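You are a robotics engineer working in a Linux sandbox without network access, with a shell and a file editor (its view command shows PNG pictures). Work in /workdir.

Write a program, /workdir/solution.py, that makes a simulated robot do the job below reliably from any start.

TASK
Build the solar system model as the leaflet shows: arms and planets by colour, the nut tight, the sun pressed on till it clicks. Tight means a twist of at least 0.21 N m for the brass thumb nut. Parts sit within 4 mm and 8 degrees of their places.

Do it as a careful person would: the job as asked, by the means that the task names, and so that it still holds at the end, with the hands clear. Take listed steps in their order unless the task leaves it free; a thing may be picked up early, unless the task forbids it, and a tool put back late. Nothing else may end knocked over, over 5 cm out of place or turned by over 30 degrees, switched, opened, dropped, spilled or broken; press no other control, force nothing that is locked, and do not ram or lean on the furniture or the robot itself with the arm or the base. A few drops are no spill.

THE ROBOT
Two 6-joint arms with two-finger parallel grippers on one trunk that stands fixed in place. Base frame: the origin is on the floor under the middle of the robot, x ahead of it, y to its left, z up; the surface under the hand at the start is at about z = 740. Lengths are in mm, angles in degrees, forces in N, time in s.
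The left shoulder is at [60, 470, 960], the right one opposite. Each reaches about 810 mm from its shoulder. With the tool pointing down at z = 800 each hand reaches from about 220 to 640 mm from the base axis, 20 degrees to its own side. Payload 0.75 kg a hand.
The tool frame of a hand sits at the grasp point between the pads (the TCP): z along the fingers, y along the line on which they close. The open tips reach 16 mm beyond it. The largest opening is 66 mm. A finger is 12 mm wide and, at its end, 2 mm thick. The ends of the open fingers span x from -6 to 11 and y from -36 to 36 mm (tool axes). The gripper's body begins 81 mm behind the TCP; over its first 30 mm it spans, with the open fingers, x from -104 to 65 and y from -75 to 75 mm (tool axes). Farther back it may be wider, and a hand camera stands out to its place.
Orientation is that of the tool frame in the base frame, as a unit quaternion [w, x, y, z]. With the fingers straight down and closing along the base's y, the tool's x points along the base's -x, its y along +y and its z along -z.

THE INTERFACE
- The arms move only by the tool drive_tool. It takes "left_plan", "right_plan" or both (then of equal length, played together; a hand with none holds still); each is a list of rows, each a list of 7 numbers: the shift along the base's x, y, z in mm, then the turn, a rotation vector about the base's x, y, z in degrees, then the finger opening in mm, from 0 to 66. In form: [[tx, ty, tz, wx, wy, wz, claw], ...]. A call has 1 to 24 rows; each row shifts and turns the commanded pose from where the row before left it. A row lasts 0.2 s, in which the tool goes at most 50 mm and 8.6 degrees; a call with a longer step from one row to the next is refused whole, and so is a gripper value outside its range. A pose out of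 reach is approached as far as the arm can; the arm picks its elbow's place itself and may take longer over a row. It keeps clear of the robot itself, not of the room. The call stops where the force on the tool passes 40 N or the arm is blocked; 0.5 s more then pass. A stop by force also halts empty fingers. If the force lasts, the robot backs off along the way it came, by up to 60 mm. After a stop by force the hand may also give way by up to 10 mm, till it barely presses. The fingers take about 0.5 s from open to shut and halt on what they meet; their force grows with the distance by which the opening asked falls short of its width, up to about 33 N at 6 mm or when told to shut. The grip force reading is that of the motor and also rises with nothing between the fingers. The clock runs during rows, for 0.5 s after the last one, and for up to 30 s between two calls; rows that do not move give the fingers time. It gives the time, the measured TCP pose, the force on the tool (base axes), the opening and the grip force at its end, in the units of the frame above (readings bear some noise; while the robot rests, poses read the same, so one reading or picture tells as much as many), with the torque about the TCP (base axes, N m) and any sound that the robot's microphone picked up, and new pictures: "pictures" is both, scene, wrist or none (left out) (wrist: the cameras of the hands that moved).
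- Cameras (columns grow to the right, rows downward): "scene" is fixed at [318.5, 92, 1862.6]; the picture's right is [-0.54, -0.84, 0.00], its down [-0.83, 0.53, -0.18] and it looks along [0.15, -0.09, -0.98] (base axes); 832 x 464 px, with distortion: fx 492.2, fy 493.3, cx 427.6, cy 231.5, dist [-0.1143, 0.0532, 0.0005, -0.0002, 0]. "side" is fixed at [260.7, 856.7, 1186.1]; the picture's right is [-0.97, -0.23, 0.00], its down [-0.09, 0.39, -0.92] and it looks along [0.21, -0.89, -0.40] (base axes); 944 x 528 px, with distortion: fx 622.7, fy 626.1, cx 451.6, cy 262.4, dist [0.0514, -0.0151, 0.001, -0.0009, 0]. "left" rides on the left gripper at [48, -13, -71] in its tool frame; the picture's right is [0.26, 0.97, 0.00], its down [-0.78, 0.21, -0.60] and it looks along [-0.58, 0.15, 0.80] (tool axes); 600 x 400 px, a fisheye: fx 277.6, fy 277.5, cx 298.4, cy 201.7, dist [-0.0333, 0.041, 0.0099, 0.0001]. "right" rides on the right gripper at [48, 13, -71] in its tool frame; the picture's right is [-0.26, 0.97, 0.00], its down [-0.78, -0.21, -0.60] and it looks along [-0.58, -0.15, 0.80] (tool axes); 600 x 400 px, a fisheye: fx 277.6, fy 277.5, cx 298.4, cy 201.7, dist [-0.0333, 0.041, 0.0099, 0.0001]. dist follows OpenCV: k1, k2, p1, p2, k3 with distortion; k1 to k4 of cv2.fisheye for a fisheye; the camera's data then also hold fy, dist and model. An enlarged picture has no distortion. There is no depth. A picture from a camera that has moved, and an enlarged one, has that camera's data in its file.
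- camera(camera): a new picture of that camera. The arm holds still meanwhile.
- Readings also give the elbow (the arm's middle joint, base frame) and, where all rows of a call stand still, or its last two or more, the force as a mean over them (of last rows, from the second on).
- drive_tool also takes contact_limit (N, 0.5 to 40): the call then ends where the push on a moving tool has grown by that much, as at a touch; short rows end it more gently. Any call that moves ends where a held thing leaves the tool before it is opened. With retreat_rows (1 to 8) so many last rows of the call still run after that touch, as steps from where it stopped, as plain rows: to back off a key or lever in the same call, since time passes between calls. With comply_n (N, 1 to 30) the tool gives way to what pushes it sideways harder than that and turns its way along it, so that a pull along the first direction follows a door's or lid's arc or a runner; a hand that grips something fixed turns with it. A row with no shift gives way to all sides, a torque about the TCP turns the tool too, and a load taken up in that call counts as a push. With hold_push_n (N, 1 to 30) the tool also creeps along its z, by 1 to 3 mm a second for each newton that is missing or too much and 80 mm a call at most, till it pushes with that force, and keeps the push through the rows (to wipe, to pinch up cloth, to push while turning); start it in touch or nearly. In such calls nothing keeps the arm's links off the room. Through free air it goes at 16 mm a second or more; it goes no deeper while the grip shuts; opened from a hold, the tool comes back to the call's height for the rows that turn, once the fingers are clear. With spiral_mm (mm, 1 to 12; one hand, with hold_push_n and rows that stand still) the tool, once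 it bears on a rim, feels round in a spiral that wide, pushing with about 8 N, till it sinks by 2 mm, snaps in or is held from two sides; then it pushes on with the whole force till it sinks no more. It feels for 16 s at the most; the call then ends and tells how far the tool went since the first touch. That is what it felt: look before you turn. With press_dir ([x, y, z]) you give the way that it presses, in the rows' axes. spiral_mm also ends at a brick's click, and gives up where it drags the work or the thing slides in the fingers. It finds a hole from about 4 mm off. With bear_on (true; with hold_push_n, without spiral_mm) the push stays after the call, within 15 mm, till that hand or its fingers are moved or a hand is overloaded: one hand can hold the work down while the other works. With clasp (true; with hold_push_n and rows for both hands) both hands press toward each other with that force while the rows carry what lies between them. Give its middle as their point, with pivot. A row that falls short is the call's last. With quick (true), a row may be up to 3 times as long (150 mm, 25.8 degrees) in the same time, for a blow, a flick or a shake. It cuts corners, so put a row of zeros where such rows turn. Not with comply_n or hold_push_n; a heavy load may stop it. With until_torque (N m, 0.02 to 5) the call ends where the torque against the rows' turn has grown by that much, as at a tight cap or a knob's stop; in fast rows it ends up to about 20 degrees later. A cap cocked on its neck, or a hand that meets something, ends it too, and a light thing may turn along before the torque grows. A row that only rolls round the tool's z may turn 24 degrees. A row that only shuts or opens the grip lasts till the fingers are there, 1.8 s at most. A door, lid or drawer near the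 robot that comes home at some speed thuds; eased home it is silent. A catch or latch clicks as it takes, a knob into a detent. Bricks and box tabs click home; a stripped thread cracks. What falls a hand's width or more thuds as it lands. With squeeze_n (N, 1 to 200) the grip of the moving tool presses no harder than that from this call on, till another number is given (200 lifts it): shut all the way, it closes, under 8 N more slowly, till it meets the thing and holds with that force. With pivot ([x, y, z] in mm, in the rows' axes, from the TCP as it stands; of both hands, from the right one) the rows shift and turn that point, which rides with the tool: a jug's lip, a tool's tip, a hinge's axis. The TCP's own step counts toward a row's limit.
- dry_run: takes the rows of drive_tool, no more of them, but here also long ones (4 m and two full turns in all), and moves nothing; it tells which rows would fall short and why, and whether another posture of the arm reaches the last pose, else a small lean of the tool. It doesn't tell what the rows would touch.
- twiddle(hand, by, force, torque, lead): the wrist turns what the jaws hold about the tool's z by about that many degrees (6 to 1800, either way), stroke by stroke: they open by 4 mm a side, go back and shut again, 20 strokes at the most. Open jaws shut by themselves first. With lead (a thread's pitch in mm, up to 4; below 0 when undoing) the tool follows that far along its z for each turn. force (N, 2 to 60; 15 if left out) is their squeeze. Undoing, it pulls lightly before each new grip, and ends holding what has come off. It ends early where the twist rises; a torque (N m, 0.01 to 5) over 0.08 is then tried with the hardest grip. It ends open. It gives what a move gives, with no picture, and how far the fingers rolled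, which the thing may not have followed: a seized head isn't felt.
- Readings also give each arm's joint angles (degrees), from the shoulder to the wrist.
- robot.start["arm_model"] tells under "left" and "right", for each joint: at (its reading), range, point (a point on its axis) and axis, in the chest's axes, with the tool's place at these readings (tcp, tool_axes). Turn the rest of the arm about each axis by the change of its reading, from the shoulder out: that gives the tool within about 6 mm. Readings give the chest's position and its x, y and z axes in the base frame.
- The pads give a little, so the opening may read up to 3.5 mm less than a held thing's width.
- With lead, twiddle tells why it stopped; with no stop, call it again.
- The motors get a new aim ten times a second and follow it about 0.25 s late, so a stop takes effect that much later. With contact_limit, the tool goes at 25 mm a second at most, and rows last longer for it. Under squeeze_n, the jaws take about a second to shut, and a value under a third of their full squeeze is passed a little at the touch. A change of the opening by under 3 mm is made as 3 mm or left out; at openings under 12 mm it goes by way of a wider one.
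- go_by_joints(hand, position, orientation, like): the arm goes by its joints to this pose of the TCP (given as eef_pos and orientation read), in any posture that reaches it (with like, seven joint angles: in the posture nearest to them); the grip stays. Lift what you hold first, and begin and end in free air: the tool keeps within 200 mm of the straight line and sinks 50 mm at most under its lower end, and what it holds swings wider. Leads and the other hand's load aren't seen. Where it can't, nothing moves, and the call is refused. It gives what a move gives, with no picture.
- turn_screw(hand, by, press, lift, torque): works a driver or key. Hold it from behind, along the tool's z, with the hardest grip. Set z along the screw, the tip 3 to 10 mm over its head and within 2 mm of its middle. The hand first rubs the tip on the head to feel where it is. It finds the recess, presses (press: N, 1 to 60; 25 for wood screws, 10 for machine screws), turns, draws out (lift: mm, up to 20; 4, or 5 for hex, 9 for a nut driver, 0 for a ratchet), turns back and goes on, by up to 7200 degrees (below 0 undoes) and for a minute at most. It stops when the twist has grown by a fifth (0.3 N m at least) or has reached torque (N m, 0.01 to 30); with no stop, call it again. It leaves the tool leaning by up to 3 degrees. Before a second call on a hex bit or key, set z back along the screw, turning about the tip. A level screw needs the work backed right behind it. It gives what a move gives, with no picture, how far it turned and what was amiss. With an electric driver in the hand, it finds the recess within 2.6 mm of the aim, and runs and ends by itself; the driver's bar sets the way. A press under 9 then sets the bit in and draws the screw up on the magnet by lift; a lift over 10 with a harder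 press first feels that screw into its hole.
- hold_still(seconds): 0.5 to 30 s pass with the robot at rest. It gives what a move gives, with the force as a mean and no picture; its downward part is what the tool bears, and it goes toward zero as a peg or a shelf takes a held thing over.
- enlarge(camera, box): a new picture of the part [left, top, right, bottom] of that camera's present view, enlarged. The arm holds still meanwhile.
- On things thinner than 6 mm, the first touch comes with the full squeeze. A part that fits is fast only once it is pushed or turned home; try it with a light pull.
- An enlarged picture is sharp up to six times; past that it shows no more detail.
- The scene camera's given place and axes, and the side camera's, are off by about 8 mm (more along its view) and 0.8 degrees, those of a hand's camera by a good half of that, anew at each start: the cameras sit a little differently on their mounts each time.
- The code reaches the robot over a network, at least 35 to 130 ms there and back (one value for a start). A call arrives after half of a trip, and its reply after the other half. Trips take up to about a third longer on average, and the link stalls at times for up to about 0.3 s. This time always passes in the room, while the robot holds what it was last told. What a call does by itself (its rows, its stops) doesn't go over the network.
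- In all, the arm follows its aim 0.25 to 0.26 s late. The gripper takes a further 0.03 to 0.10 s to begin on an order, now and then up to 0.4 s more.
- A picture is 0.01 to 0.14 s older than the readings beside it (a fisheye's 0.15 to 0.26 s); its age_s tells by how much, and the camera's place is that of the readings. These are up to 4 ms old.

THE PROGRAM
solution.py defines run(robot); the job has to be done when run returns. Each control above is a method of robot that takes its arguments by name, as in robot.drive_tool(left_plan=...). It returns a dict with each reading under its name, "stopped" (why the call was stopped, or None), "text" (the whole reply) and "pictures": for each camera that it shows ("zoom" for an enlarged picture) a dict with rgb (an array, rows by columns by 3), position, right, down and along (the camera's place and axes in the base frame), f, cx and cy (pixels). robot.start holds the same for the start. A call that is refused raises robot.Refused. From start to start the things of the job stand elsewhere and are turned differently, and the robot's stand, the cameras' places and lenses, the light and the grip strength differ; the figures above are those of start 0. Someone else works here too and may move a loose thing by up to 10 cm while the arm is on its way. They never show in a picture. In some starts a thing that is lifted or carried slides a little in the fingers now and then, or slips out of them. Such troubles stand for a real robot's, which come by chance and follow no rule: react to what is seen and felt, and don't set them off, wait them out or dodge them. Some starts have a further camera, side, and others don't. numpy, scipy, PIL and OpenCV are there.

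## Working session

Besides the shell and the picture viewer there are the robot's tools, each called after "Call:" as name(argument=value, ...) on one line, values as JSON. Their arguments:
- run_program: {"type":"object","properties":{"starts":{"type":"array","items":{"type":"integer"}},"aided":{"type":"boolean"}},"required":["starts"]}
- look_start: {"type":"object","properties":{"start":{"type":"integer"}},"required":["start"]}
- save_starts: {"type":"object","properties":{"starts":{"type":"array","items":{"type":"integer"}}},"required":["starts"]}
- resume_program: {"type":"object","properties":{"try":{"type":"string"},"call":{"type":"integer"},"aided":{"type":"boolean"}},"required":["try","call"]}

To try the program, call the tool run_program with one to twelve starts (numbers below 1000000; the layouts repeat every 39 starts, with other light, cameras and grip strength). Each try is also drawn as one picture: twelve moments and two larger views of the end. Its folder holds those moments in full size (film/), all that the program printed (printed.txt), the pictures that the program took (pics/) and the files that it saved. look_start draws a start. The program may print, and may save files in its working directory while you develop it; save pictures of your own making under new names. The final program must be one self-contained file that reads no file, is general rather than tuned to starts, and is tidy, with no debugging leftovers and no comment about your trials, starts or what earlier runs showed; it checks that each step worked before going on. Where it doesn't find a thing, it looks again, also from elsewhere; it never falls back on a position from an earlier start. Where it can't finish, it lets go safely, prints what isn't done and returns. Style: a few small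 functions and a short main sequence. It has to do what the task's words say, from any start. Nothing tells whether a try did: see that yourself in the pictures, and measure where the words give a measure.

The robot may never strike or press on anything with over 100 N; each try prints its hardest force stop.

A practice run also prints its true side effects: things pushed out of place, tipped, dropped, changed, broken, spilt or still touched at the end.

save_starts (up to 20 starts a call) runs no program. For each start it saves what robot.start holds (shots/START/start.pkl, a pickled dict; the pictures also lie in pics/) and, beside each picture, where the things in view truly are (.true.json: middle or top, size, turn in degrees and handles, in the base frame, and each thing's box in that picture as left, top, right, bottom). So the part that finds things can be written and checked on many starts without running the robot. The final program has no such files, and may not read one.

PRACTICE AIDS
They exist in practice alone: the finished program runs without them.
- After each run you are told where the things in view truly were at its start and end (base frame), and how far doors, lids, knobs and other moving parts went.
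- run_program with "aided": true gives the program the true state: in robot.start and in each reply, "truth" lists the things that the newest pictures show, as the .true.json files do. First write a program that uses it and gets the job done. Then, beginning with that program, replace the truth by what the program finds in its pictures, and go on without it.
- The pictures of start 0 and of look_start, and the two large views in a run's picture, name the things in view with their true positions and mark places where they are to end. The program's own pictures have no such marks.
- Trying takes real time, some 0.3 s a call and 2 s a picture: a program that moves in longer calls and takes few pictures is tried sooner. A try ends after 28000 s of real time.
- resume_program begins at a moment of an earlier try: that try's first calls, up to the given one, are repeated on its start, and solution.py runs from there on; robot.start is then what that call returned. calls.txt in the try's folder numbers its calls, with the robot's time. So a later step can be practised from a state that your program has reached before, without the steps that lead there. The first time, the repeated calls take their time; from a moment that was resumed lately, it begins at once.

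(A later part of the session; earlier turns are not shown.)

```bash
cd /workdir && wc -l src/*.py dev.py x9.py && cat src/e_parts.py src/f_hand.py
```

```text
   135 src/a_math.py
    64 src/b_colour.py
   230 src/b_vision.py
    81 src/c_fit.py
   207 src/d_find.py
   138 src/e_parts.py
   253 src/f_hand.py
    58 src/g_bench.py
   252 src/h_plan.py
   223 src/i_look.py
   313 src/j_skills.py
   119 src/k_site.py
   114 src/l_nut.py
   124 src/m_main.py
    74 dev.py
     1 x9.py
  2386 total


# ---------------------------------------------------------------- the parts
TABLE, BOARD = 740., 8.
HUB_TOP, POST_TOP, SOCKET_RING, BAR, PEG, PIN, BOSS, NUT = 40., 108., 31., 10., 15., 14., 22., 14.
PROUD = {'nut': 7.5, 'sun': 1.}  # how far over their seats these parts stay until they are screwed or pressed down
PLANETS = {  # colour of the arm and of the ball, length of the arm, radius of the ball; in their order round the base
    'mercury': ('grey', 'stone', 53, 9), 'venus': ('white', 'white', 66, 12), 'earth': ('blue', 'blue', 79, 12.5),
    'mars': ('red', 'rust', 92, 10.5), 'jupiter': ('orange', 'amber', 107, 23), 'saturn': ('yellow', 'gold', 123, 19),
    'uranus': ('teal', 'teal', 139, 16), 'neptune': ('purple', 'purple', 155, 15.5)}

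# Where a part can be gripped: between two of its points, so wide, closing along the axes marked, with the fingers leaning
# so freely from its upright, and with that point so far along the fingers (from the deepest hold to the slightest).
Handle = namedtuple('Handle', 'start end width closing lean depths cost')


class Part:
    """A part's shape, the ways in which it may rest and be gripped, its seat in the model and where it is now.
    It goes down on to its seat by its stroke. Its crown is the level and the gap at which fingertips can press on it."""

    def __init__(self, name, kind, solids, handles=(), rests=((0, 0, 0),), on=None, seat=np.eye(4), stroke=0., crown=None):
        self.name, self.kind, self.solids, self.colour = name, kind, solids, solids[0].colour
        self.handles, self.rests, self.on, self.seat = handles, np.array([rot(r) for r in rests]), on, seat
        self.stroke, self.crown, self.proud, self.stemmed = stroke, crown, PROUD.get(kind, 0.), kind in ('ball', 'sun')
        self.carrier, self.local, self.grasp, self.grasps, self.misses, self.fast = None, None, None, [], [], not self.proud
        self.foot = min(s.T[2, 3] - s.half[2] for s in solids) * Z
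        painted = [s for s in solids if s.colour != 'unknown']
        cores = [cloud([s], -2.5, -min(.8, s.half[2] / 2), 50 if s is solids[0] else 12) for s in painted]
        for hole in solids[-1:] * (kind in ('ring', 'nut')):
            cores[0] = cores[0][np.hypot(*cores[0][:, :2].T) > hole.half[0] + 1]
        self.core = np.vstack(cores)
        self.core_paints = np.repeat([PAINT[s.colour] for s in painted], [len(c) for c in cores])
        self.halo, self.skin = cloud(solids, 3, 6, 60), cloud(solids, -.5, 0, 240)
        self.middle, half = solids[0].T[:3, 3], solids[0].half
        self.size = np.linalg.norm(self.skin - self.middle, axis=1).max()
        self.area = 3.5 * half[0] * half[1]
        self.marks = self.middle + np.diag([half[0] * (kind in ('arm', 'base')), 0, 30])
        self.spins = spins(kind)
        self.wobble = np.minimum(250 / np.array([max(half[1:]), max(half[::2]), max(half[:2])]), 15)

    @property
    def T(self):
        return self.carrier.T @ self.local if self.carrier else self.local

    @property
    def centre(self):
        return at(self.T, self.middle)

    @property
    def goal(self):
        return self.on.T @ self.seat

    @property
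    def seated(self):
        return self.carrier is self.on

    def turned(self, A, B):
        """By how many degrees two poses of the part differ, in the ways that show."""
        return norm(rotvec(inv(A) @ B)) if self.kind == 'arm' else angle(A[:3, 2], B[:3, 2])

    def offset(self, goal):
        """How far the part's foot is from where it is at the goal."""
        return at(self.T, self.foot) - at(goal, self.foot)

    def rise(self, goal):
        """How high the part stands over its goal; infinitely high if it is not in line with it."""
        offset = self.offset(goal)
        return offset[2] if norm(offset[:2]) < 5.5 and offset[2] > -5 and self.turned(self.T, goal) < 20 else np.inf

    def put(self, T, carrier=None):
        """Notes the part's pose, and the hand or the part that it moves with."""
        self.carrier, self.local = carrier, inv(carrier.T) @ T if carrier else T


def spins(kind):
    """Turns about a part's middle that leave its main solid as it is."""
    if kind == 'arm':
        return np.array([turn(flip * Z) @ turn(roll * X) for flip in (0, 180) for roll in range(0, 360, 15)])
    if kind in ('ball', 'sun'):
        return np.array([turn(tilt * heading(way)) for tilt in range(0, 180, 12)
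                         for way in np.arange(0, 360, 12 / np.sin(np.radians(tilt + .1)))])
    return np.array([turn(way * Z) for way in (range(0, 360, 5) if kind == 'base' else [0])])


def make_base():
    solids = [rod(79.2, 0, 18, 'navy'), rod(46, 18, HUB_TOP, 'wood'), rod(3.8, HUB_TOP, POST_TOP - 1.5, 'unknown')]
    for i, (colour, *_) in enumerate(PLANETS.values()):
        solids += placed([box([-5.28, -5.28, HUB_TOP], [5.28, 5.28, HUB_TOP + .05], 'hole', pose(SOCKET_RING * X)),
                          rod(10.07, 18, 18.05, colour, 61.45)], turn(45 * i * Z))
    return Part('base', 'base', solids, [Handle(64 * Z, 72 * Z, 8, X + Y, .4, (6, 10), 0)])


def make_arm(name, colour, length, base, index):
    solids = [box([-5.8, -5.85, 0], [length - 6.2, 5.85, 9.8], colour), box([-5, -5, -15], [5, 5, 0], colour),
              rod(2.75, 9.8, 23.5, 'brass', length - 12)]
    near, far = np.array([2, 0, BAR / 2]), np.array([length - 14, 0, BAR / 2])
    handles = [Handle(near, near + 22 * X, 12, Y, .4, (10.5, 14), 0), Handle(near, far, 12, Y, .6, (10.5, 14), .2),
               Handle(near, far, BAR, Z, 1, (10.5, 14), .2), Handle(-9 * Z, -11 * Z, 10, X, 9, (10.5, 14), 1)]
    return Part(name + ' arm', 'arm', solids, handles, [(0, 0, 0), (0, 5, 0), (90, 0, 0), (-90, 0, 0)],
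                base, turn(45 * index * Z) @ pose([SOCKET_RING, 0, HUB_TOP]), PEG, (BAR, 2))


def make_ball(name, kind, colour, radius, stem, length, on, foot, stroke, more=()):
    reach = radius + length
    lying = np.degrees(np.arccos(radius / np.hypot(reach, stem)) + np.arctan2(stem, reach))
    solids = [ball(radius - .4, 0, colour), rod(stem, -reach, -.8 * radius, colour), *more]
    handles = [Handle(0 * Z, 0 * Z, 2 * radius, X + Y + .1 * Z, .6, (5, 9), 0)] * 3
    handles += [Handle((4 - reach) * Z, (8 - reach) * Z, 2 * stem, X + Y, 9, (9, 13), .5)]
    return Part(name, kind, solids, handles, [(0, 0, 0), (0, 0, 0), (lying, 0, 0), (lying, 0, 0), (115, 0, 0), (160, 0, 0)],
                on, pose(foot + reach * Z), stroke, (.9 * radius, .85 * radius))


def make_parts():
    base = make_base()
    parts = [base]
    for i, (name, (colour, paint, length, radius)) in enumerate(PLANETS.items()):
        arm = make_arm(name, colour, length, base, i)
        ledge = [rod(21.5, -5, -2, paint)] * (name == 'saturn')
        parts += [arm, make_ball(name, 'ball', paint, radius, 6.1, 15.4, arm, [length - 12, 0, BAR], PIN, ledge)]
    clamp = HUB_TOP + BAR
    parts += [make_ball('sun', 'sun', 'sun', 28.4, 7.9, 11.9, base, (POST_TOP - 12) * Z, 13),
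              Part('clamp disc', 'disc', [rod(39.5, 0, 3.5, 'navy'), rod(11, 3.5, BOSS, 'navy'), rod(4.3, BOSS, BOSS + .05, 'unknown')],
                   [Handle(13 * Z, 15 * Z, 22, X + Y, .3, (8, 11), 0)], on=base, seat=pose(clamp * Z), stroke=POST_TOP - clamp, crown=(3.5, 40)),
              Part('nut', 'nut', [rod(14.7, 4, NUT, 'brass'), rod(8.7, 0, 4, 'brass'), rod(4.1, NUT, NUT + .05, 'unknown')],
                   [Handle(9 * Z, 9 * Z, 29.4, X + Y, 0, (9, 10), 0)], on=base, seat=pose((clamp + BOSS) * Z), stroke=POST_TOP - clamp - BOSS),
              Part('ring', 'ring', [rod(29, 0, 4, 'brown'), rod(19.5, 4, 4.05, 'unknown')],
                   [Handle(2 * Z, 2 * Z, 58, X + Y, .15, (12, 14), 0)], seat=pose(-2 * Z), stroke=16, crown=(4, 46))]
    parts = {part.name: part for part in parts}
    parts['ring'].on = parts['saturn']
    return parts


def make_boards():
    """The board on the left, with blocks for the arms, and the one on the right, with pegs for the planets."""
    rows, slab = (120, 40, -40, -120), box([-165, -130, 0], [165, 130, BOARD], 'wood')
    blocks = [box([x - 12.5, y - 5, BOARD], [x + 12.5, y + 5, BOARD + 16], 'wood') for x, ys in zip(rows, (62, 21, 75, 5)) for y in (ys, -115)]
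    pegs = [rod(4, BOARD, BOARD + 11, 'wood', x, y) for x, y in [(x, y) for x in rows for y in (85, 0)] + [(-40, -85)]]
    return [Part('board', 'board', [slab, *fittings]) for fittings in (blocks, pegs)]


# ---------------------------------------------------------------- the hands
OPEN = 66.
STILL = np.zeros(6)
MOUNT = {hand: pose([48, 12.8 * s, -70.9], axes([-.58, -.155 * s, .8], [-.259 * s, .966, 0])) for hand, s in SIDE.items()}
FLAW_SPREAD = np.array([[20, 20, 3, .4, .4, 4], [1.5, 1.5, 1.5, .3, 3, .3], [1.5, 1.5, 1.5, .3, 3, .3], [1.5, 1.5, 1.5, .3, .3, 4],
                        [.7, .7, .7, .2, 4, .2], [.5, .5, .3, .2, .2, 4], [8, 8, 8, .6, .6, .6]]).ravel()
BAND = np.array([.23, .8, .36, .17, .38, .18])  # degrees by which friction lets each joint trail its aim
TREMOR = np.array([.05, .15, .2, .12, .22, .15])  # degrees by which each joint misses when it moves
STIFFNESS = np.array([43, 265, 227, 10.4, 37, 10.4])  # N m per radian
SUBSETS = np.array([[i >> j & 1 for j in range(6)] for i in range(1, 64)], bool)
FINGER = np.array([(-73, -25, 19, 5, 28), (-48, -33, 27, 4, 28), (16, -2.5, 8, 0, 2)])  # z, x from and to, y from and to


def finger_points(levels, across):
    """Points round the outline of one shut finger at each level along it."""
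    ends = [[np.interp(z, FINGER[:, 0], column) for column in FINGER.T] for z in levels]
    return np.array([(x, y, z) for z, x0, x1, y0, y1 in ends for x in np.linspace(x0, x1, across) for y in (y0, y1)])


def body_solids(side):
    """The gripper's rail, its housing, the camera, the bracket opposite and the wrist."""
    return [box([-22, -75, -98], [24, 75, -73], 'black'), box([-42, -22, -135], [30, 22, -87], 'black'),
            box([24, 13 * side - 11, -94], [63, 13 * side + 11, -72], 'black'), box([-104, -23, -138], [-42, 23, -96], 'black'),
            box([-40, -40, -225], [40, 40, -135], 'black')]


def lattice(solid):
    """Points about 14 mm apart on the faces of a box."""
    grid = np.stack(np.meshgrid(*[np.linspace(-1, 1, int(h / 7) + 2) for h in solid.half]), -1).reshape(-1, 3)
    return at(solid.T, grid[np.abs(grid).max(1) == 1] * solid.half)


class Trouble(Exception):
    """A step did not work as it should."""


class Hopeless(Exception):
    """The job cannot be finished."""


class Hand:
    """One arm with its gripper and camera. Poses are true ones: the readings corrected by the flaws found in calibration."""

    def __init__(self, bench, name):
        self.bench, self.name, self.side = bench, name, SIDE[name]
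        self.opening, self.held, self.cast, self.sightings = OPEN, None, np.zeros(2), []
        self.body, self.slack = body_solids(self.side), np.zeros(6)
        self.fingers = [Hull(finger_points(FINGER[:, 0], 2) * [1, s, 1], 'black') for s in (-1, 1)]
        finger, body = finger_points(24 - np.geomspace(8, 97, 14), 5), np.vstack([lattice(s) for s in self.body])
        self.points = np.vstack([finger, finger * [1, -1, 1], body])
        self.travel = np.repeat([.5 * Y, -.5 * Y, 0 * Y], [len(finger), len(finger), len(body)], 0)
        self.radii = np.r_[np.tile(.04 * (16 - finger[:, 2]), 2), np.full(len(body), 5.), np.full(12, 45.)]
        self.set_flaws(np.zeros(42))

    def set_flaws(self, flaws):
        self.flaws = flaws
        *self.joint_flaws, camera = (pose(f[:3], rot(f[3:])) for f in flaws.reshape(7, 6))
        self.mount = MOUNT[self.name] @ camera
        self.zeros = flaws[[5, 10, 16, 23, 28, 35]] * [self.side, 1, 1, self.side, 1, self.side]

    @property
    def other(self):
        return next(hand for hand in self.bench.hands if hand is not self)

    def reads(self, what):
        return self.bench.readings[self.name + '_' + what]

    def joints(self):
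        return np.delete(self.reads('joint angles'), 2)

    def told(self):
        return pose(self.reads('eef_pos'), Rotation.from_quat(np.roll(self.reads('orientation'), -1)).as_matrix())

    def true_at(self, q):
        return links(self.name, q, self.joint_flaws)[-1]

    def error_at(self, q):
        return self.true_at(q) @ inv(forward(self.name, q))

    @property
    def T(self):
        return self.error_at(self.joints()) @ self.told()

    def solve(self, T):
        """The joint readings at which the tool is at these poses."""
        return inverse(self.name, pose(-self.flaws[:3]) @ T) - self.zeros

    def bones(self, T, q):
        """The shoulder, the elbow and the wrist."""
        swing, lift = self.side * (q[0] + self.zeros[0]), np.radians(q[1] + self.zeros[1] + ELBOW_SET)
        top = shoulder(self.name) + self.flaws[:3]
        return top, top + UPPER * (np.sin(lift) * heading(swing) + np.cos(lift) * Z), at(T, -HAND * Z)

    def skin(self, T, q, opening):
        """Points and radii of balls that cover the gripper and the arm."""
        top, elbow, wrist = self.bones(T, q)
        arm = [np.linspace(top, elbow, 7)[2:], np.linspace(elbow, wrist, 8)[1:]]
        return np.vstack([at(T, self.points + opening * self.travel), *arm]), self.radii

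    def gripper(self, T, opening):
        fingers = [finger.moved(T @ pose(s * opening / 2 * Y)) for finger, s in zip(self.fingers, (-1, 1))]
        return fingers + placed(self.body, T)

    def solids(self, T=None, opening=None):
        """The gripper and the arm as solids, at a tool pose or where they are now."""
        T, opening = (self.T, self.reads('finger_gap')) if T is None else (T, opening)
        bones = self.bones(T, self.solve(T))
        return self.gripper(T, opening) + [box([-38, -38, -20], [38, 38, norm(b - a)], 'black', pose(a, axes(b - a, Z + .01 * X)))
                                           for a, b in zip(bones, bones[1:])]

    def drive(self, steps, **options):
        rows = [[*map(float, step), float(self.opening)] for step in steps]
        for i in range(0, len(rows), 24):
            reply = self.bench.call('drive_tool', **{self.name + '_plan': rows[i:i + 24]}, **options)
            if reply['stopped']:
                self.slack = np.zeros(6)
                break
        self.check_grip()
        return reply

    def roll(self, degrees, rate, rest=0, **options):
        """Turns the tool about its own axis, clockwise as seen from the wrist, by so many degrees a row."""
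        n = int(abs(degrees) / rate) + 1
        self.slack = np.zeros(6)
        return self.drive([np.r_[0, 0, 0, self.told()[:3, 2] * degrees / n]] * n + [STILL] * rest, **options)

    def twist(self):
        """The torque with which the tool turns clockwise."""
        return -self.told()[:3, 2] @ self.reads('ft_torque')

    def check_grip(self):
        part = self.held
        if part and self.reads('finger_gap') < part.grasp.width * .65 - 1.5:
            self.held = None
            part.put(pose((TABLE + 20 - part.centre[2]) * Z) @ part.T)
            raise Trouble(f'the {part.name} slipped out of the {self.name} hand')

    def set_opening(self, opening, **options):
        self.opening = float(np.clip(opening, 0, OPEN))
        self.drive([STILL] * 3, **options)

    def swing(self, stations, mm=40., rest=0, **options):
        """Moves the aim through these joint readings one after the other, by at most so many mm a row.
        Each joint's friction band is taken up first, so that all joints set off together."""
        start = q = self.joints()
        way, slack = [q], self.slack
        for goal in stations:
            fine = [forward(self.name, x) for x in np.linspace(q, goal, 7)]
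            moves = np.array([gap_between(a, b) for a, b in zip(fine, fine[1:])])
            n = int(6 * max(np.linalg.norm(moves[:, :3], axis=1).max() / mm, np.linalg.norm(moves[:, 3:], axis=1).max() / 7.3)) + 1
            way, q = way + list(np.linspace(q, goal, n + 1)[1:]), goal
        trails = BAND * np.sign(np.diff(way, axis=0).round(4))
        aims = [start, start + trails[0] - slack, *(way[1:] + trails - slack)]
        aims = aims[:2] + [x for a, b in zip(aims[1:], aims[2:]) for x in np.linspace(a, b, 2 + self.too_far(a, b))[1:]]
        tools = [forward(self.name, aim) for aim in aims]
        reply = self.drive([gap_between(a, b) for a, b in zip(tools, tools[1:])] + [STILL] * rest, **options)
        if not reply['stopped']:
            self.slack = np.clip(trails[-1] + (q - self.joints()) * (np.abs(q - start).max() < 6), -BAND, BAND)
        return reply

    def too_far(self, a, b):
        step = gap_between(forward(self.name, a), forward(self.name, b))
        return norm(step[:3]) > 49 or norm(step[3:]) > 8.5

    def jacobian(self, point):
        """How a point that rides with the tool shifts, and how the tool turns, for a degree of each joint."""
        frames = np.array(links(self.name, self.joints(), self.joint_flaws)[:6])
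        spins = np.einsum('nij,nj->ni', frames[:, :3, :3], [self.side * Z, Y, Y, self.side * Z, Y, self.side * Z])
        return np.vstack([np.radians(np.cross(spins, point - frames[:, :3, 3])).T, spins.T])

    def miss(self, T, point=12 * Z):
        """How far a point of the tool is from where it is with the tool at T, and how far the tool is turned from there."""
        return gap_between(self.T @ pose(point), T @ pose(point))

    def along(self, way, **options):
        """Moves the tool through true poses."""
        stations = self.solve(np.array([self.T, *way]))
        spare = np.minimum(stations - Q_LOW, Q_HIGH - stations)
        if (spare[-1] < np.minimum(spare[0], 0) - 3).any():
            raise Trouble(f'a place is out of the {self.name} hand\'s reach')
        return self.swing(stations[1:] - stations[0] + self.joints(), **options)

    def line_to(self, T, within=2., tries=3, point=12 * Z, weights=(1, 1, 1, .7, .7, .7), **options):
        """Goes straight to T, then corrects what is left with those joints whose move gains more than their tremor loses.
        It gives up when something holds the hand back. Returns the weighted miss."""
        for _ in range(tries):
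            miss = self.miss(T, point)
            if norm(miss * weights) < within:
                break
            if norm(miss[:3]) > 8 or norm(miss[3:]) > 4:
                step, n = gap_between(self.T, T), int(norm(miss) / 25) + 1
                reply = self.along([nudge(self.T, step * (i + 1) / n) for i in range(n)], **options)
            else:
                J = np.array(weights)[:, None] * self.jacobian(at(self.T, point))
                moves = [subset * np.linalg.lstsq(J * subset, miss * weights, rcond=None)[0] for subset in SUBSETS]
                best = min(moves, key=lambda move: norm(J @ move - miss * weights) ** 2 + norm(J * TREMOR * (move != 0)) ** 2)
                reply = self.swing([self.joints() + best], **options)
            if reply['stopped'] or 4 < .8 * norm(miss[:3]) < norm(self.miss(T, point)[:3]):
                break
        return norm(self.miss(T, point) * weights)

    def lean(self, force, point=12 * Z, **options):
        """Adds to the aim what makes the soft joints press with this force at a point of the tool."""
        torques = np.degrees(self.jacobian(at(self.T, point))[:3]).T @ force / 1000
        return self.swing([self.joints() + np.degrees(torques / STIFFNESS)], **options)

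    def push(self, force, seconds, **options):
        """Goes straight down until it presses with this force."""
        here, below = (forward(self.name, q)[:3, 3] for q in self.solve(np.array([self.T, pose(-15 * Z) @ self.T])))
        self.drive([STILL] * int(5 * seconds), hold_push_n=force, press_dir=unit(below - here).tolist(), **options)
        self.slack = np.zeros(6)

    def picture(self, target, radius):
        """An enlarged view of what lies within a radius of a point."""
        p = at(inv(self.T @ self.mount), target)
        middle = np.clip(np.array([298, 201]) + 277 * np.radians(angle(p, Z)) * unit(p[:2]), 0, [599, 399])
        half = max(277 * np.arctan(radius / norm(p)), 34)
        frame = np.clip([middle - half, middle + half], 0, [599, 399]).astype(int)
        view = View(self.bench.call('enlarge', camera=self.name, box=frame.ravel().tolist())['pictures']['zoom'], self.cast)
        view.joints = self.joints()
        view.T, view.hiders = self.camera_at(view), self.solids()[:2] + self.other.solids()
        return view

    def camera_at(self, view):
        return self.error_at(view.joints) @ view.told @ inv(MOUNT[self.name]) @ self.mount

    def find_flaws(self):
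        """Finds the flaws of the joints and of the camera's mount that explain all sightings of the base."""
        def misfit(flaws):
            self.set_flaws(flaws)
            return np.concatenate([weight @ gap_between(T, self.camera_at(view) @ seen)
                                   for view, seen, T, weight in self.sightings] + [flaws / FLAW_SPREAD])
        flaws = self.flaws
        for i in range(4):
            r = misfit(flaws)
            if i < 2:
                J = np.array([(misfit(flaws + d) - r) / .01 for d in .01 * np.eye(42)]).T
            w = 1 / (1 + (r / 3) ** 2 * (i > 0))
            flaws = flaws - np.linalg.solve((J.T * w) @ J, (J.T * w) @ r)
        return np.linalg.norm(misfit(flaws)[:-42].reshape(-1, 6), axis=1)


def facing(yaw, lean=0., way=0.):
    """Tool axes with the fingers down and the camera toward the bearing yaw; the hand leans toward the bearing way."""
    return rot(lean * heading(way + 90)) @ axes(-Z, heading(yaw))


def random_axes(n, lean):
    """Random tool axes with the fingers within so many degrees of straight down."""
    tilts = Rotation.from_rotvec(lean * RANDOM.random((n, 1)) ** .6 * unit(RANDOM.normal(size=(n, 3)) * [1, 1, 0]), degrees=True)
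    return tilts.as_matrix() @ axes(-Z, RANDOM.normal(size=(n, 3)))
```

```bash
cd /workdir && cat src/g_bench.py src/h_plan.py
```

```text
# ---------------------------------------------------------------- the robot at its table
CLUTTER = TABLE + 75  # whatever lies loose on the table or the boards stays below this level


class Bench:
    """The robot with its two hands, and all that is known of the parts on the table."""

    def __init__(self, robot):
        self.robot, self.readings = robot, robot.start
        self.hands = [Hand(self, name) for name in SIDE]
        self.parts, self.boards = make_parts(), make_boards()
        self.base, self.site, self.edge, self.space = self.parts['base'], None, 210., None
        self.snags, self.clicks = [], 0

    def call(self, control, **arguments):
        try:
            reply = getattr(self.robot, control)(**arguments)
        except self.robot.Refused as refusal:
            raise Trouble(f'the robot refused a move: {refusal}')
        if 'left_eef_pos' in reply:
            self.readings = reply
        self.clicks += any('heard' in line and ('click' in line or 'snap' in line) for line in reply['text'].splitlines())
        return reply

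    def free_hand(self, point):
        """The empty hand that is best placed for a point."""
        return min((hand for hand in self.hands if not hand.held), key=lambda hand: norm(shoulder(hand.name) - point))

    def solids(self, *but):
        return [s for part in self.parts.values() if part not in but and part.local is not None for s in placed(part.solids, part.T)]

    def loose(self):
        return [part for part in self.parts.values() if part.on and not part.carrier and part.local is not None]

    def model(self):
        """The base and the parts that are seated on it."""
        return [part for part in self.parts.values() if part.seated]

    def fitted(self):
        """The solids of the seated parts, in the base's frame."""
        return [s for part in self.model()[1:] for s in placed(part.solids, inv(self.base.T) @ part.T)]

    def walls(self, level=TABLE):
        """The robot's own stand, the back of the table, where the leaflet leans, and what of the boards rises over a level."""
        boards = [s for board in self.boards if board.local is not None for s in placed(board.solids, board.T)]
        return [box([-300, -700, 0], [155, 700, 840], 'black'),
                box([0, -700, -50], [300, 700, 280], 'unknown', pose([self.edge + 430, 0, TABLE], rot(30 * Y))),
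                *(s for s in boards if s.T[2, 3] + s.half[2] > level + 4)]

    def room(self, hand, more=()):
        """All that a hand has to keep clear of on its way."""
        clutter = box([self.edge, -700, 0], [1000, 700, CLUTTER], 'unknown')
        return Room(self.solids(hand.held) + self.walls(CLUTTER) + hand.other.solids() + [clutter, *more])

    def on_table(self, places):
        return (places[:, 0] > self.edge - 30) & (places[:, 0] < self.edge + 450) & (np.abs(places[:, 1]) < 640)


# ---------------------------------------------------------------- planning ways
MARGIN = 22.


def clearance(hand, room, T, q, far=MARGIN):
    """How far the hand, with what it holds, keeps from the room's solids at a tool pose."""
    points, radii = hand.skin(T, q, hand.held.grasp.width if hand.held else hand.opening)
    if hand.held:
        points, radii = np.vstack([points, at(T @ hand.held.local, hand.held.skin)]), np.r_[radii, np.ones(len(hand.held.skin))]
    return room.clearance(points, radii, far)


def way_is_free(hand, room, stations, ends):
    """Whether a way through joint readings keeps the margin, which may shrink toward the clearances at its two ends."""
    way = [stations[0]]
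    for a, b in zip(stations, stations[1:]):
        way += list(np.linspace(a, b, int(np.abs(b - a) @ [10, 10, 8, 3, 3, 2] / 35) + 2)[1:])
    for i in RANDOM.permutation(len(way)):
        needed = min(MARGIN, *(end - 2 + np.abs(way[i] - way[k]) @ [1.5, 1.5, 1, .3, .3, .2] for end, k in zip(ends, (0, -1))))
        if clearance(hand, room, hand.true_at(way[i]), way[i]) < needed:
            return False
    return True


def find_way(hand, goal):
    """The shortest of many ways that back off, cross over and come in to the goal's joint readings, if any is free."""
    room, start = hand.bench.room(hand), hand.joints()
    ends, legs = [clearance(hand, room, hand.true_at(q), q) for q in (start, goal)], []
    for q in (start, goal):
        backs = [hand.solve(hand.true_at(q) @ pose(-back * Z)) for back in (50, 110)]
        legs.append([q - [0, lift, 0, 0, 0, 0] for lift in (0, 3, 7, 12, 20)] + [back for back in backs if strain(back) < np.inf])
    ways = [[start, a, b, goal] for a in legs[0] for b in legs[1]]
    for way in ways * 3:
        via = (way[1] + way[2]) / 2 + RANDOM.normal(0, 1, 6) * [14, 10, 20, 15, 15, 30] + [0, -12, 12, 0, 0, 0]
        ways += [[*way[:2], via, *way[2:]]] * bool(np.isfinite(strain(via)))
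    ways.sort(key=lambda way: np.linalg.norm(np.diff(way, axis=0) * [1, 1, 1, .4, .4, .3], axis=1).sum())
    return next((way[1:] for way in ways if way_is_free(hand, room, way, ends)), None)


def travel(hand, T, rest=0):
    """Takes the hand to about the pose T by a free way; the other hand is parked where it bars all ways."""
    way = find_way(hand, hand.solve(T))
    if way is None and not hand.other.held:
        park(hand.other)
        way = find_way(hand, hand.solve(T))
    if way is None or hand.swing(way, rest=rest)['stopped']:
        raise Trouble(f'the {hand.name} hand has no free way')


def park(hand):
    """Takes a hand out of the other's way and out of the view from above."""
    goal = hand.solve(pose([230, -480 * hand.side, 1060], facing(180 - 20 * hand.side)))
    if np.abs(goal - hand.joints()).max() > 5:
        way = find_way(hand, goal)
        if way is None or hand.swing(way)['stopped']:
            raise Trouble(f'the {hand.name} hand cannot get out of the way')


def vantage(hand, points, hiders, wish, span=(170, 280), margin=MARGIN, avoid=(), n=2500):
    """A tool pose from which the hand's camera sees the points. wish gives the cost of lines of sight and postures."""
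    target, room = points.mean(0), hand.bench.room(hand, avoid)
    R, distance = random_axes(n, 75), RANDOM.uniform(*span, (n, 1))
    off_axis = RANDOM.uniform(np.clip(np.linalg.norm(points - target, axis=1).max() / distance, .28, .7), .8)
    sights = np.einsum('nij,nj->ni', R, np.cos(off_axis) * Z - np.sin(off_axis) * unit(hand.mount[:3, 3] * [1, 1, 0]))
    eyes = target - distance * sights
    tools = poses(eyes - R @ hand.mount[:3, 3], R)
    q = hand.solve(tools)
    costs = strain(q) + wish(sights, q) + distance[:, 0] / 150 + np.abs(q - hand.joints()).max(1) / 250
    best, least = None, np.inf
    for i in np.argsort(costs)[:500]:
        if costs[i] < least and clearance(hand, room, tools[i], q[i], margin) >= margin:
            depth = cast(hiders + hand.gripper(tools[i], hand.opening)[:2], eyes[i], unit(points - eyes[i]))[1]
            cost = costs[i] + 4 * np.mean(depth < np.linalg.norm(points - eyes[i], axis=1))
            best, least = (tools[i], cost) if cost < least else (best, least)
    if best is None:
        raise Trouble(f'the {hand.name} hand finds no place to look from')
    return best


# ---------------------------------------------------------------- planning grasps
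Grasp = namedtuple('Grasp', 'G point width cost')  # the tool's pose in the part's frame, and the point between the pads
Hold = namedtuple('Hold', 'cost hand grasp T opening')  # a grasp that works with the part at pose T
Route = namedtuple('Route', 'cost first next')  # a way to the seat: the hold that it begins with, and the one that follows
PASSING, TOO_DEAR = 2., 32.  # the cost of passing a part from hand to hand, and that of a route which is not worth trying


def grasps(hand, part, more=False):
    """Random grasps at the part's handles in which the fingers touch it nowhere else."""
    own = Room(part.solids)
    for i in range(700 * (more or not part.grasps)):
        handle = part.handles[i % len(part.handles)]
        point, depth = handle.start + RANDOM.random() * (handle.end - handle.start), RANDOM.uniform(*handle.depths)
        y = unit(RANDOM.normal(size=3) * handle.closing)
        R = axes(np.cross(y, np.cross(RANDOM.normal(0, handle.lean, 3) - Z, y)), y) @ rot(-90 * Z)
        G = pose(point - R @ [.17 * depth * (part.kind != 'nut') + .3, 0, depth], R)
        if own.clearance(at(G, hand.points + (handle.width + 3) * hand.travel), hand.radii[:len(hand.points)], 3) > .9:
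            part.grasps.append(Grasp(G, point, handle.width, handle.cost + (depth - handle.depths[0]) / 6))
    return part.grasps


def holds(hand, choices, places, extra, room, plays, floor):
    """For each grasp, the hold at the best of the part's places at which the hand gets to it and away again.
    extra is the cost of each place, plays are the gaps beside the part to try, floor gives the fingers' lowest level."""
    tools = places[None] @ np.array([grasp.G for grasp in choices])[:, None]
    q = hand.solve(tools)
    costs = strain(q) + strain(hand.solve(pose(80 * Z) @ tools)) + strain(hand.solve(tools @ pose(-90 * Z)))
    costs = costs / 3 + extra + (angle(tools[..., :3, 2], -Z) / 45) ** 2
    found = []
    for grasp, cost, tool, joints in zip(choices, costs, tools, q):
        best = Hold(np.inf, hand, grasp, None, None)
        for k, play in [(k, play) for k in np.argsort(cost + RANDOM.random(len(cost)) / 4)[:3] for play in plays]:
            opening, tight = min(grasp.width + 2 * play, OPEN), .12 * (plays[0] - play)
            if cost[k] + tight < best.cost - .2:
                points, radii = hand.skin(tool[k], joints[k], opening)
                spare = (points[:, 2] - 2 * np.minimum(radii, 10)).min() - floor(grasp)
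                gap = min(room.clearance(points - back * tool[k][:3, 2], radii, 8) for back in (0, 15, 40)) if spare > .3 else 0
                total = cost[k] + tight + 3 / max(gap, .1) + .5 / (max(spare, 0) + .5) + grasp.cost
                best = Hold(total, hand, grasp, places[k], opening) if gap > .8 and total < best.cost else best
        found.append(best)
    return found


def pick_holds(hand, part, choices):
    """The holds by which a hand can take a part from where it rests. An arm may be gripped a little askew."""
    skin, bench = at(part.T, part.skin), hand.bench
    skews = np.array([0, -12, 12, -24, 24] if part.kind == 'arm' else [0])
    places = np.array([part.T @ pose(part.middle) @ turn(skew * X) @ pose(-part.middle) for skew in skews])

    def floor(grasp):
        return skin[np.linalg.norm((skin - at(part.T, grasp.point))[:, :2], axis=1) < 8 + grasp.width / 2, 2].min() - .5

    room = Room(bench.solids(part) + bench.walls(skin[:, 2].min()) + bench.snags)
    return holds(hand, choices, places, np.abs(skews) / 8, room, (9, 5), floor)


def seat_holds(hand, part, choices, short=0.):
    """The holds by which a hand can bring a part to its seat, or so much short of it, and let go of it there."""
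    places = np.array([part.goal @ pose(short * Z, rot(way * Z)) for way in ([0] if part.kind == 'arm' else range(0, 360, 15))])
    room = Room(hand.bench.solids(part) + hand.bench.walls())
    found = holds(hand, choices, places, 0., room, (5, 3), lambda grasp: TABLE + 12)
    return [hold._replace(cost=hold.cost + (norm(hold.grasp.point[:2]) / 22) ** 2) for hold in found]


def hands_apart(a, b):
    """How far two grippers at the same part keep from each other, also while either comes or goes."""
    gaps = []
    for mover, holder in ((a, b), (b, a)):
        room, hand = Room(holder.hand.gripper(holder.grasp.G, holder.grasp.width)), mover.hand
        points = hand.points + min(mover.grasp.width + 12, OPEN) * hand.travel
        for back in (0, 25):
            gaps.append(room.clearance(at(mover.grasp.G, points - back * Z), hand.radii[:len(points)], 10))
            if gaps[-1] < 3:
                return gaps[-1]
    return min(gaps)


def meeting(give, take, n=6000):
    """A pose of the part in the air at which both hands can hold it, or None."""
    bench, R = give.hand.bench, random_axes(n, 70)
    tools = poses(RANDOM.uniform([bench.edge + 70, -150, 880], [bench.edge + 260, 150, 960], (n, 3)), R)
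    places, costs = tools @ inv(give.grasp.G), (tools[:, 2, 3] - 880) / 100
    for hold in (give, take):
        for back in (0, 60):
            costs = costs + strain(hold.hand.solve(places @ hold.grasp.G @ pose(-back * Z))) / 2
        costs = costs + (angle((places @ hold.grasp.G)[:, :3, 2], -Z) / 60) ** 4
    fixed = bench.solids(*(hand.held for hand in bench.hands)) + bench.walls(CLUTTER)
    for i in np.argsort(costs)[:40]:
        if costs[i] < 5 and all(clear_of(hold, places[i], Room(fixed), MARGIN + 3) for hold in (give, take)) and \
                clear_of(take, places[i], Room(give.hand.solids(tools[i], give.grasp.width)[-3:]), 15):
            return places[i]


def clear_of(hold, T, room, margin):
    tool = T @ hold.grasp.G
    return room.clearance(*hold.hand.skin(tool, hold.hand.solve(tool), hold.opening), margin) >= margin


def cheapest(choices):
    return min(choices, key=lambda choice: choice.cost)


def thinned(choices, count):
    """At most so many of the choices, in the order of their cost: all the cheapest, and ever fewer of the dearer ones."""
    ranked = sorted((choice for choice in choices if choice.cost < TOO_DEAR), key=lambda choice: choice.cost)
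    return [ranked[i - 1] for i in np.unique(np.geomspace(1, len(ranked) + .5, count).astype(int))] if ranked else []


def best_pass(gives, takes, best):
    """The cheapest route on which a part is passed from one of some holds to one of the others; or the best route so far."""
    gives, takes = thinned(gives, 400), thinned(takes, 400)
    for cost, give, take in thinned((Route(a.cost + b.cost + PASSING, a, b) for a in gives for b in takes), 4000):
        if cost < best.cost - .8:
            gap = hands_apart(give, take)
            if gap >= 3 and cost + 8 / gap < best.cost - .1 and meeting(give, take) is not None:
                best = Route(cost + 8 / gap, give, take)
    return best


def feeders(hand, part, takes):
    """Some holds of a hand from which the part can be passed to one of the other hand's; each costs what is still to be done."""
    takes, gives = thinned(takes, 25), [Hold(grasp.cost, hand, grasp, None, grasp.width + 12) for grasp in part.grasps[:120]]
    routes = [best_pass([give], takes, Route(TOO_DEAR, None, None)) for give in gives]
    return [route.first._replace(cost=route.cost) for route in routes if route.first]


def best_route(part, holds, seats, best, passes):
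    """The cheapest route from each hand's holds to those at the seat with up to so many passes; or the best route so far."""
    for count in range(passes):
        if count and best.cost > 7 + 3.5 * count:
            seats = {hand: feeders(hand, part, seats[hand.other]) for hand in seats}
        elif count:
            break
        for hand in holds:
            best = best_pass(holds[hand], seats[hand.other], best)
    return best


def plan(bench, part):
    """The hold by which to pick a part up so that it can be seated, by the same hand or after it is passed between the hands."""
    picks, seats, part.grasps = {hand: [] for hand in bench.hands}, {hand: [] for hand in bench.hands}, []
    best = Route(TOO_DEAR, None, None)
    for good_enough, passes in ((7, 1), (9, 1), (11, 1), (15, 3), (TOO_DEAR, 3)):
        known = len(part.grasps)
        choices = grasps(bench.hands[0], part, more=True)[known:]
        for hand in bench.hands:
            picks[hand] += pick_holds(hand, part, choices)
            seats[hand] += seat_holds(hand, part, choices)
            best = cheapest([best, *(Route(a.cost + b.cost - a.grasp.cost, a, b) for a, b in zip(picks[hand], seats[hand]))])
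        best = best_route(part, picks, seats, best, passes)
        if best.cost < good_enough:
            note('PLAN', part.name, len(part.grasps), best.cost, brief(best.first), brief(best.next))
            return best.first
    raise Trouble(f'no hand can bring the {part.name} to its place')


def present_hold(hand):
    part = hand.held
    return Hold(0., hand, part.grasp._replace(G=inv(part.local)), part.T, part.grasp.width + 12)


def onward(hand):
    """The next hold on the held part's way: the present grasp at the seat, or one of the other hand."""
    part, now = hand.held, present_hold(hand)
    direct = cheapest(seat_holds(hand, part, [now.grasp], short)[0] for short in (0, 5))
    seats = {each: seat_holds(each, part, grasps(each, part)) for each in hand.bench.hands}
    best = best_route(part, {hand: [now]}, seats, Route(min(direct.cost - PASSING, TOO_DEAR), now, direct), 3)
    if best.next.cost == np.inf:
        raise Trouble(f'the {part.name} cannot be seated as it is held')
    note('ONWARD', best.cost, brief(best.next))
    return best.next
```

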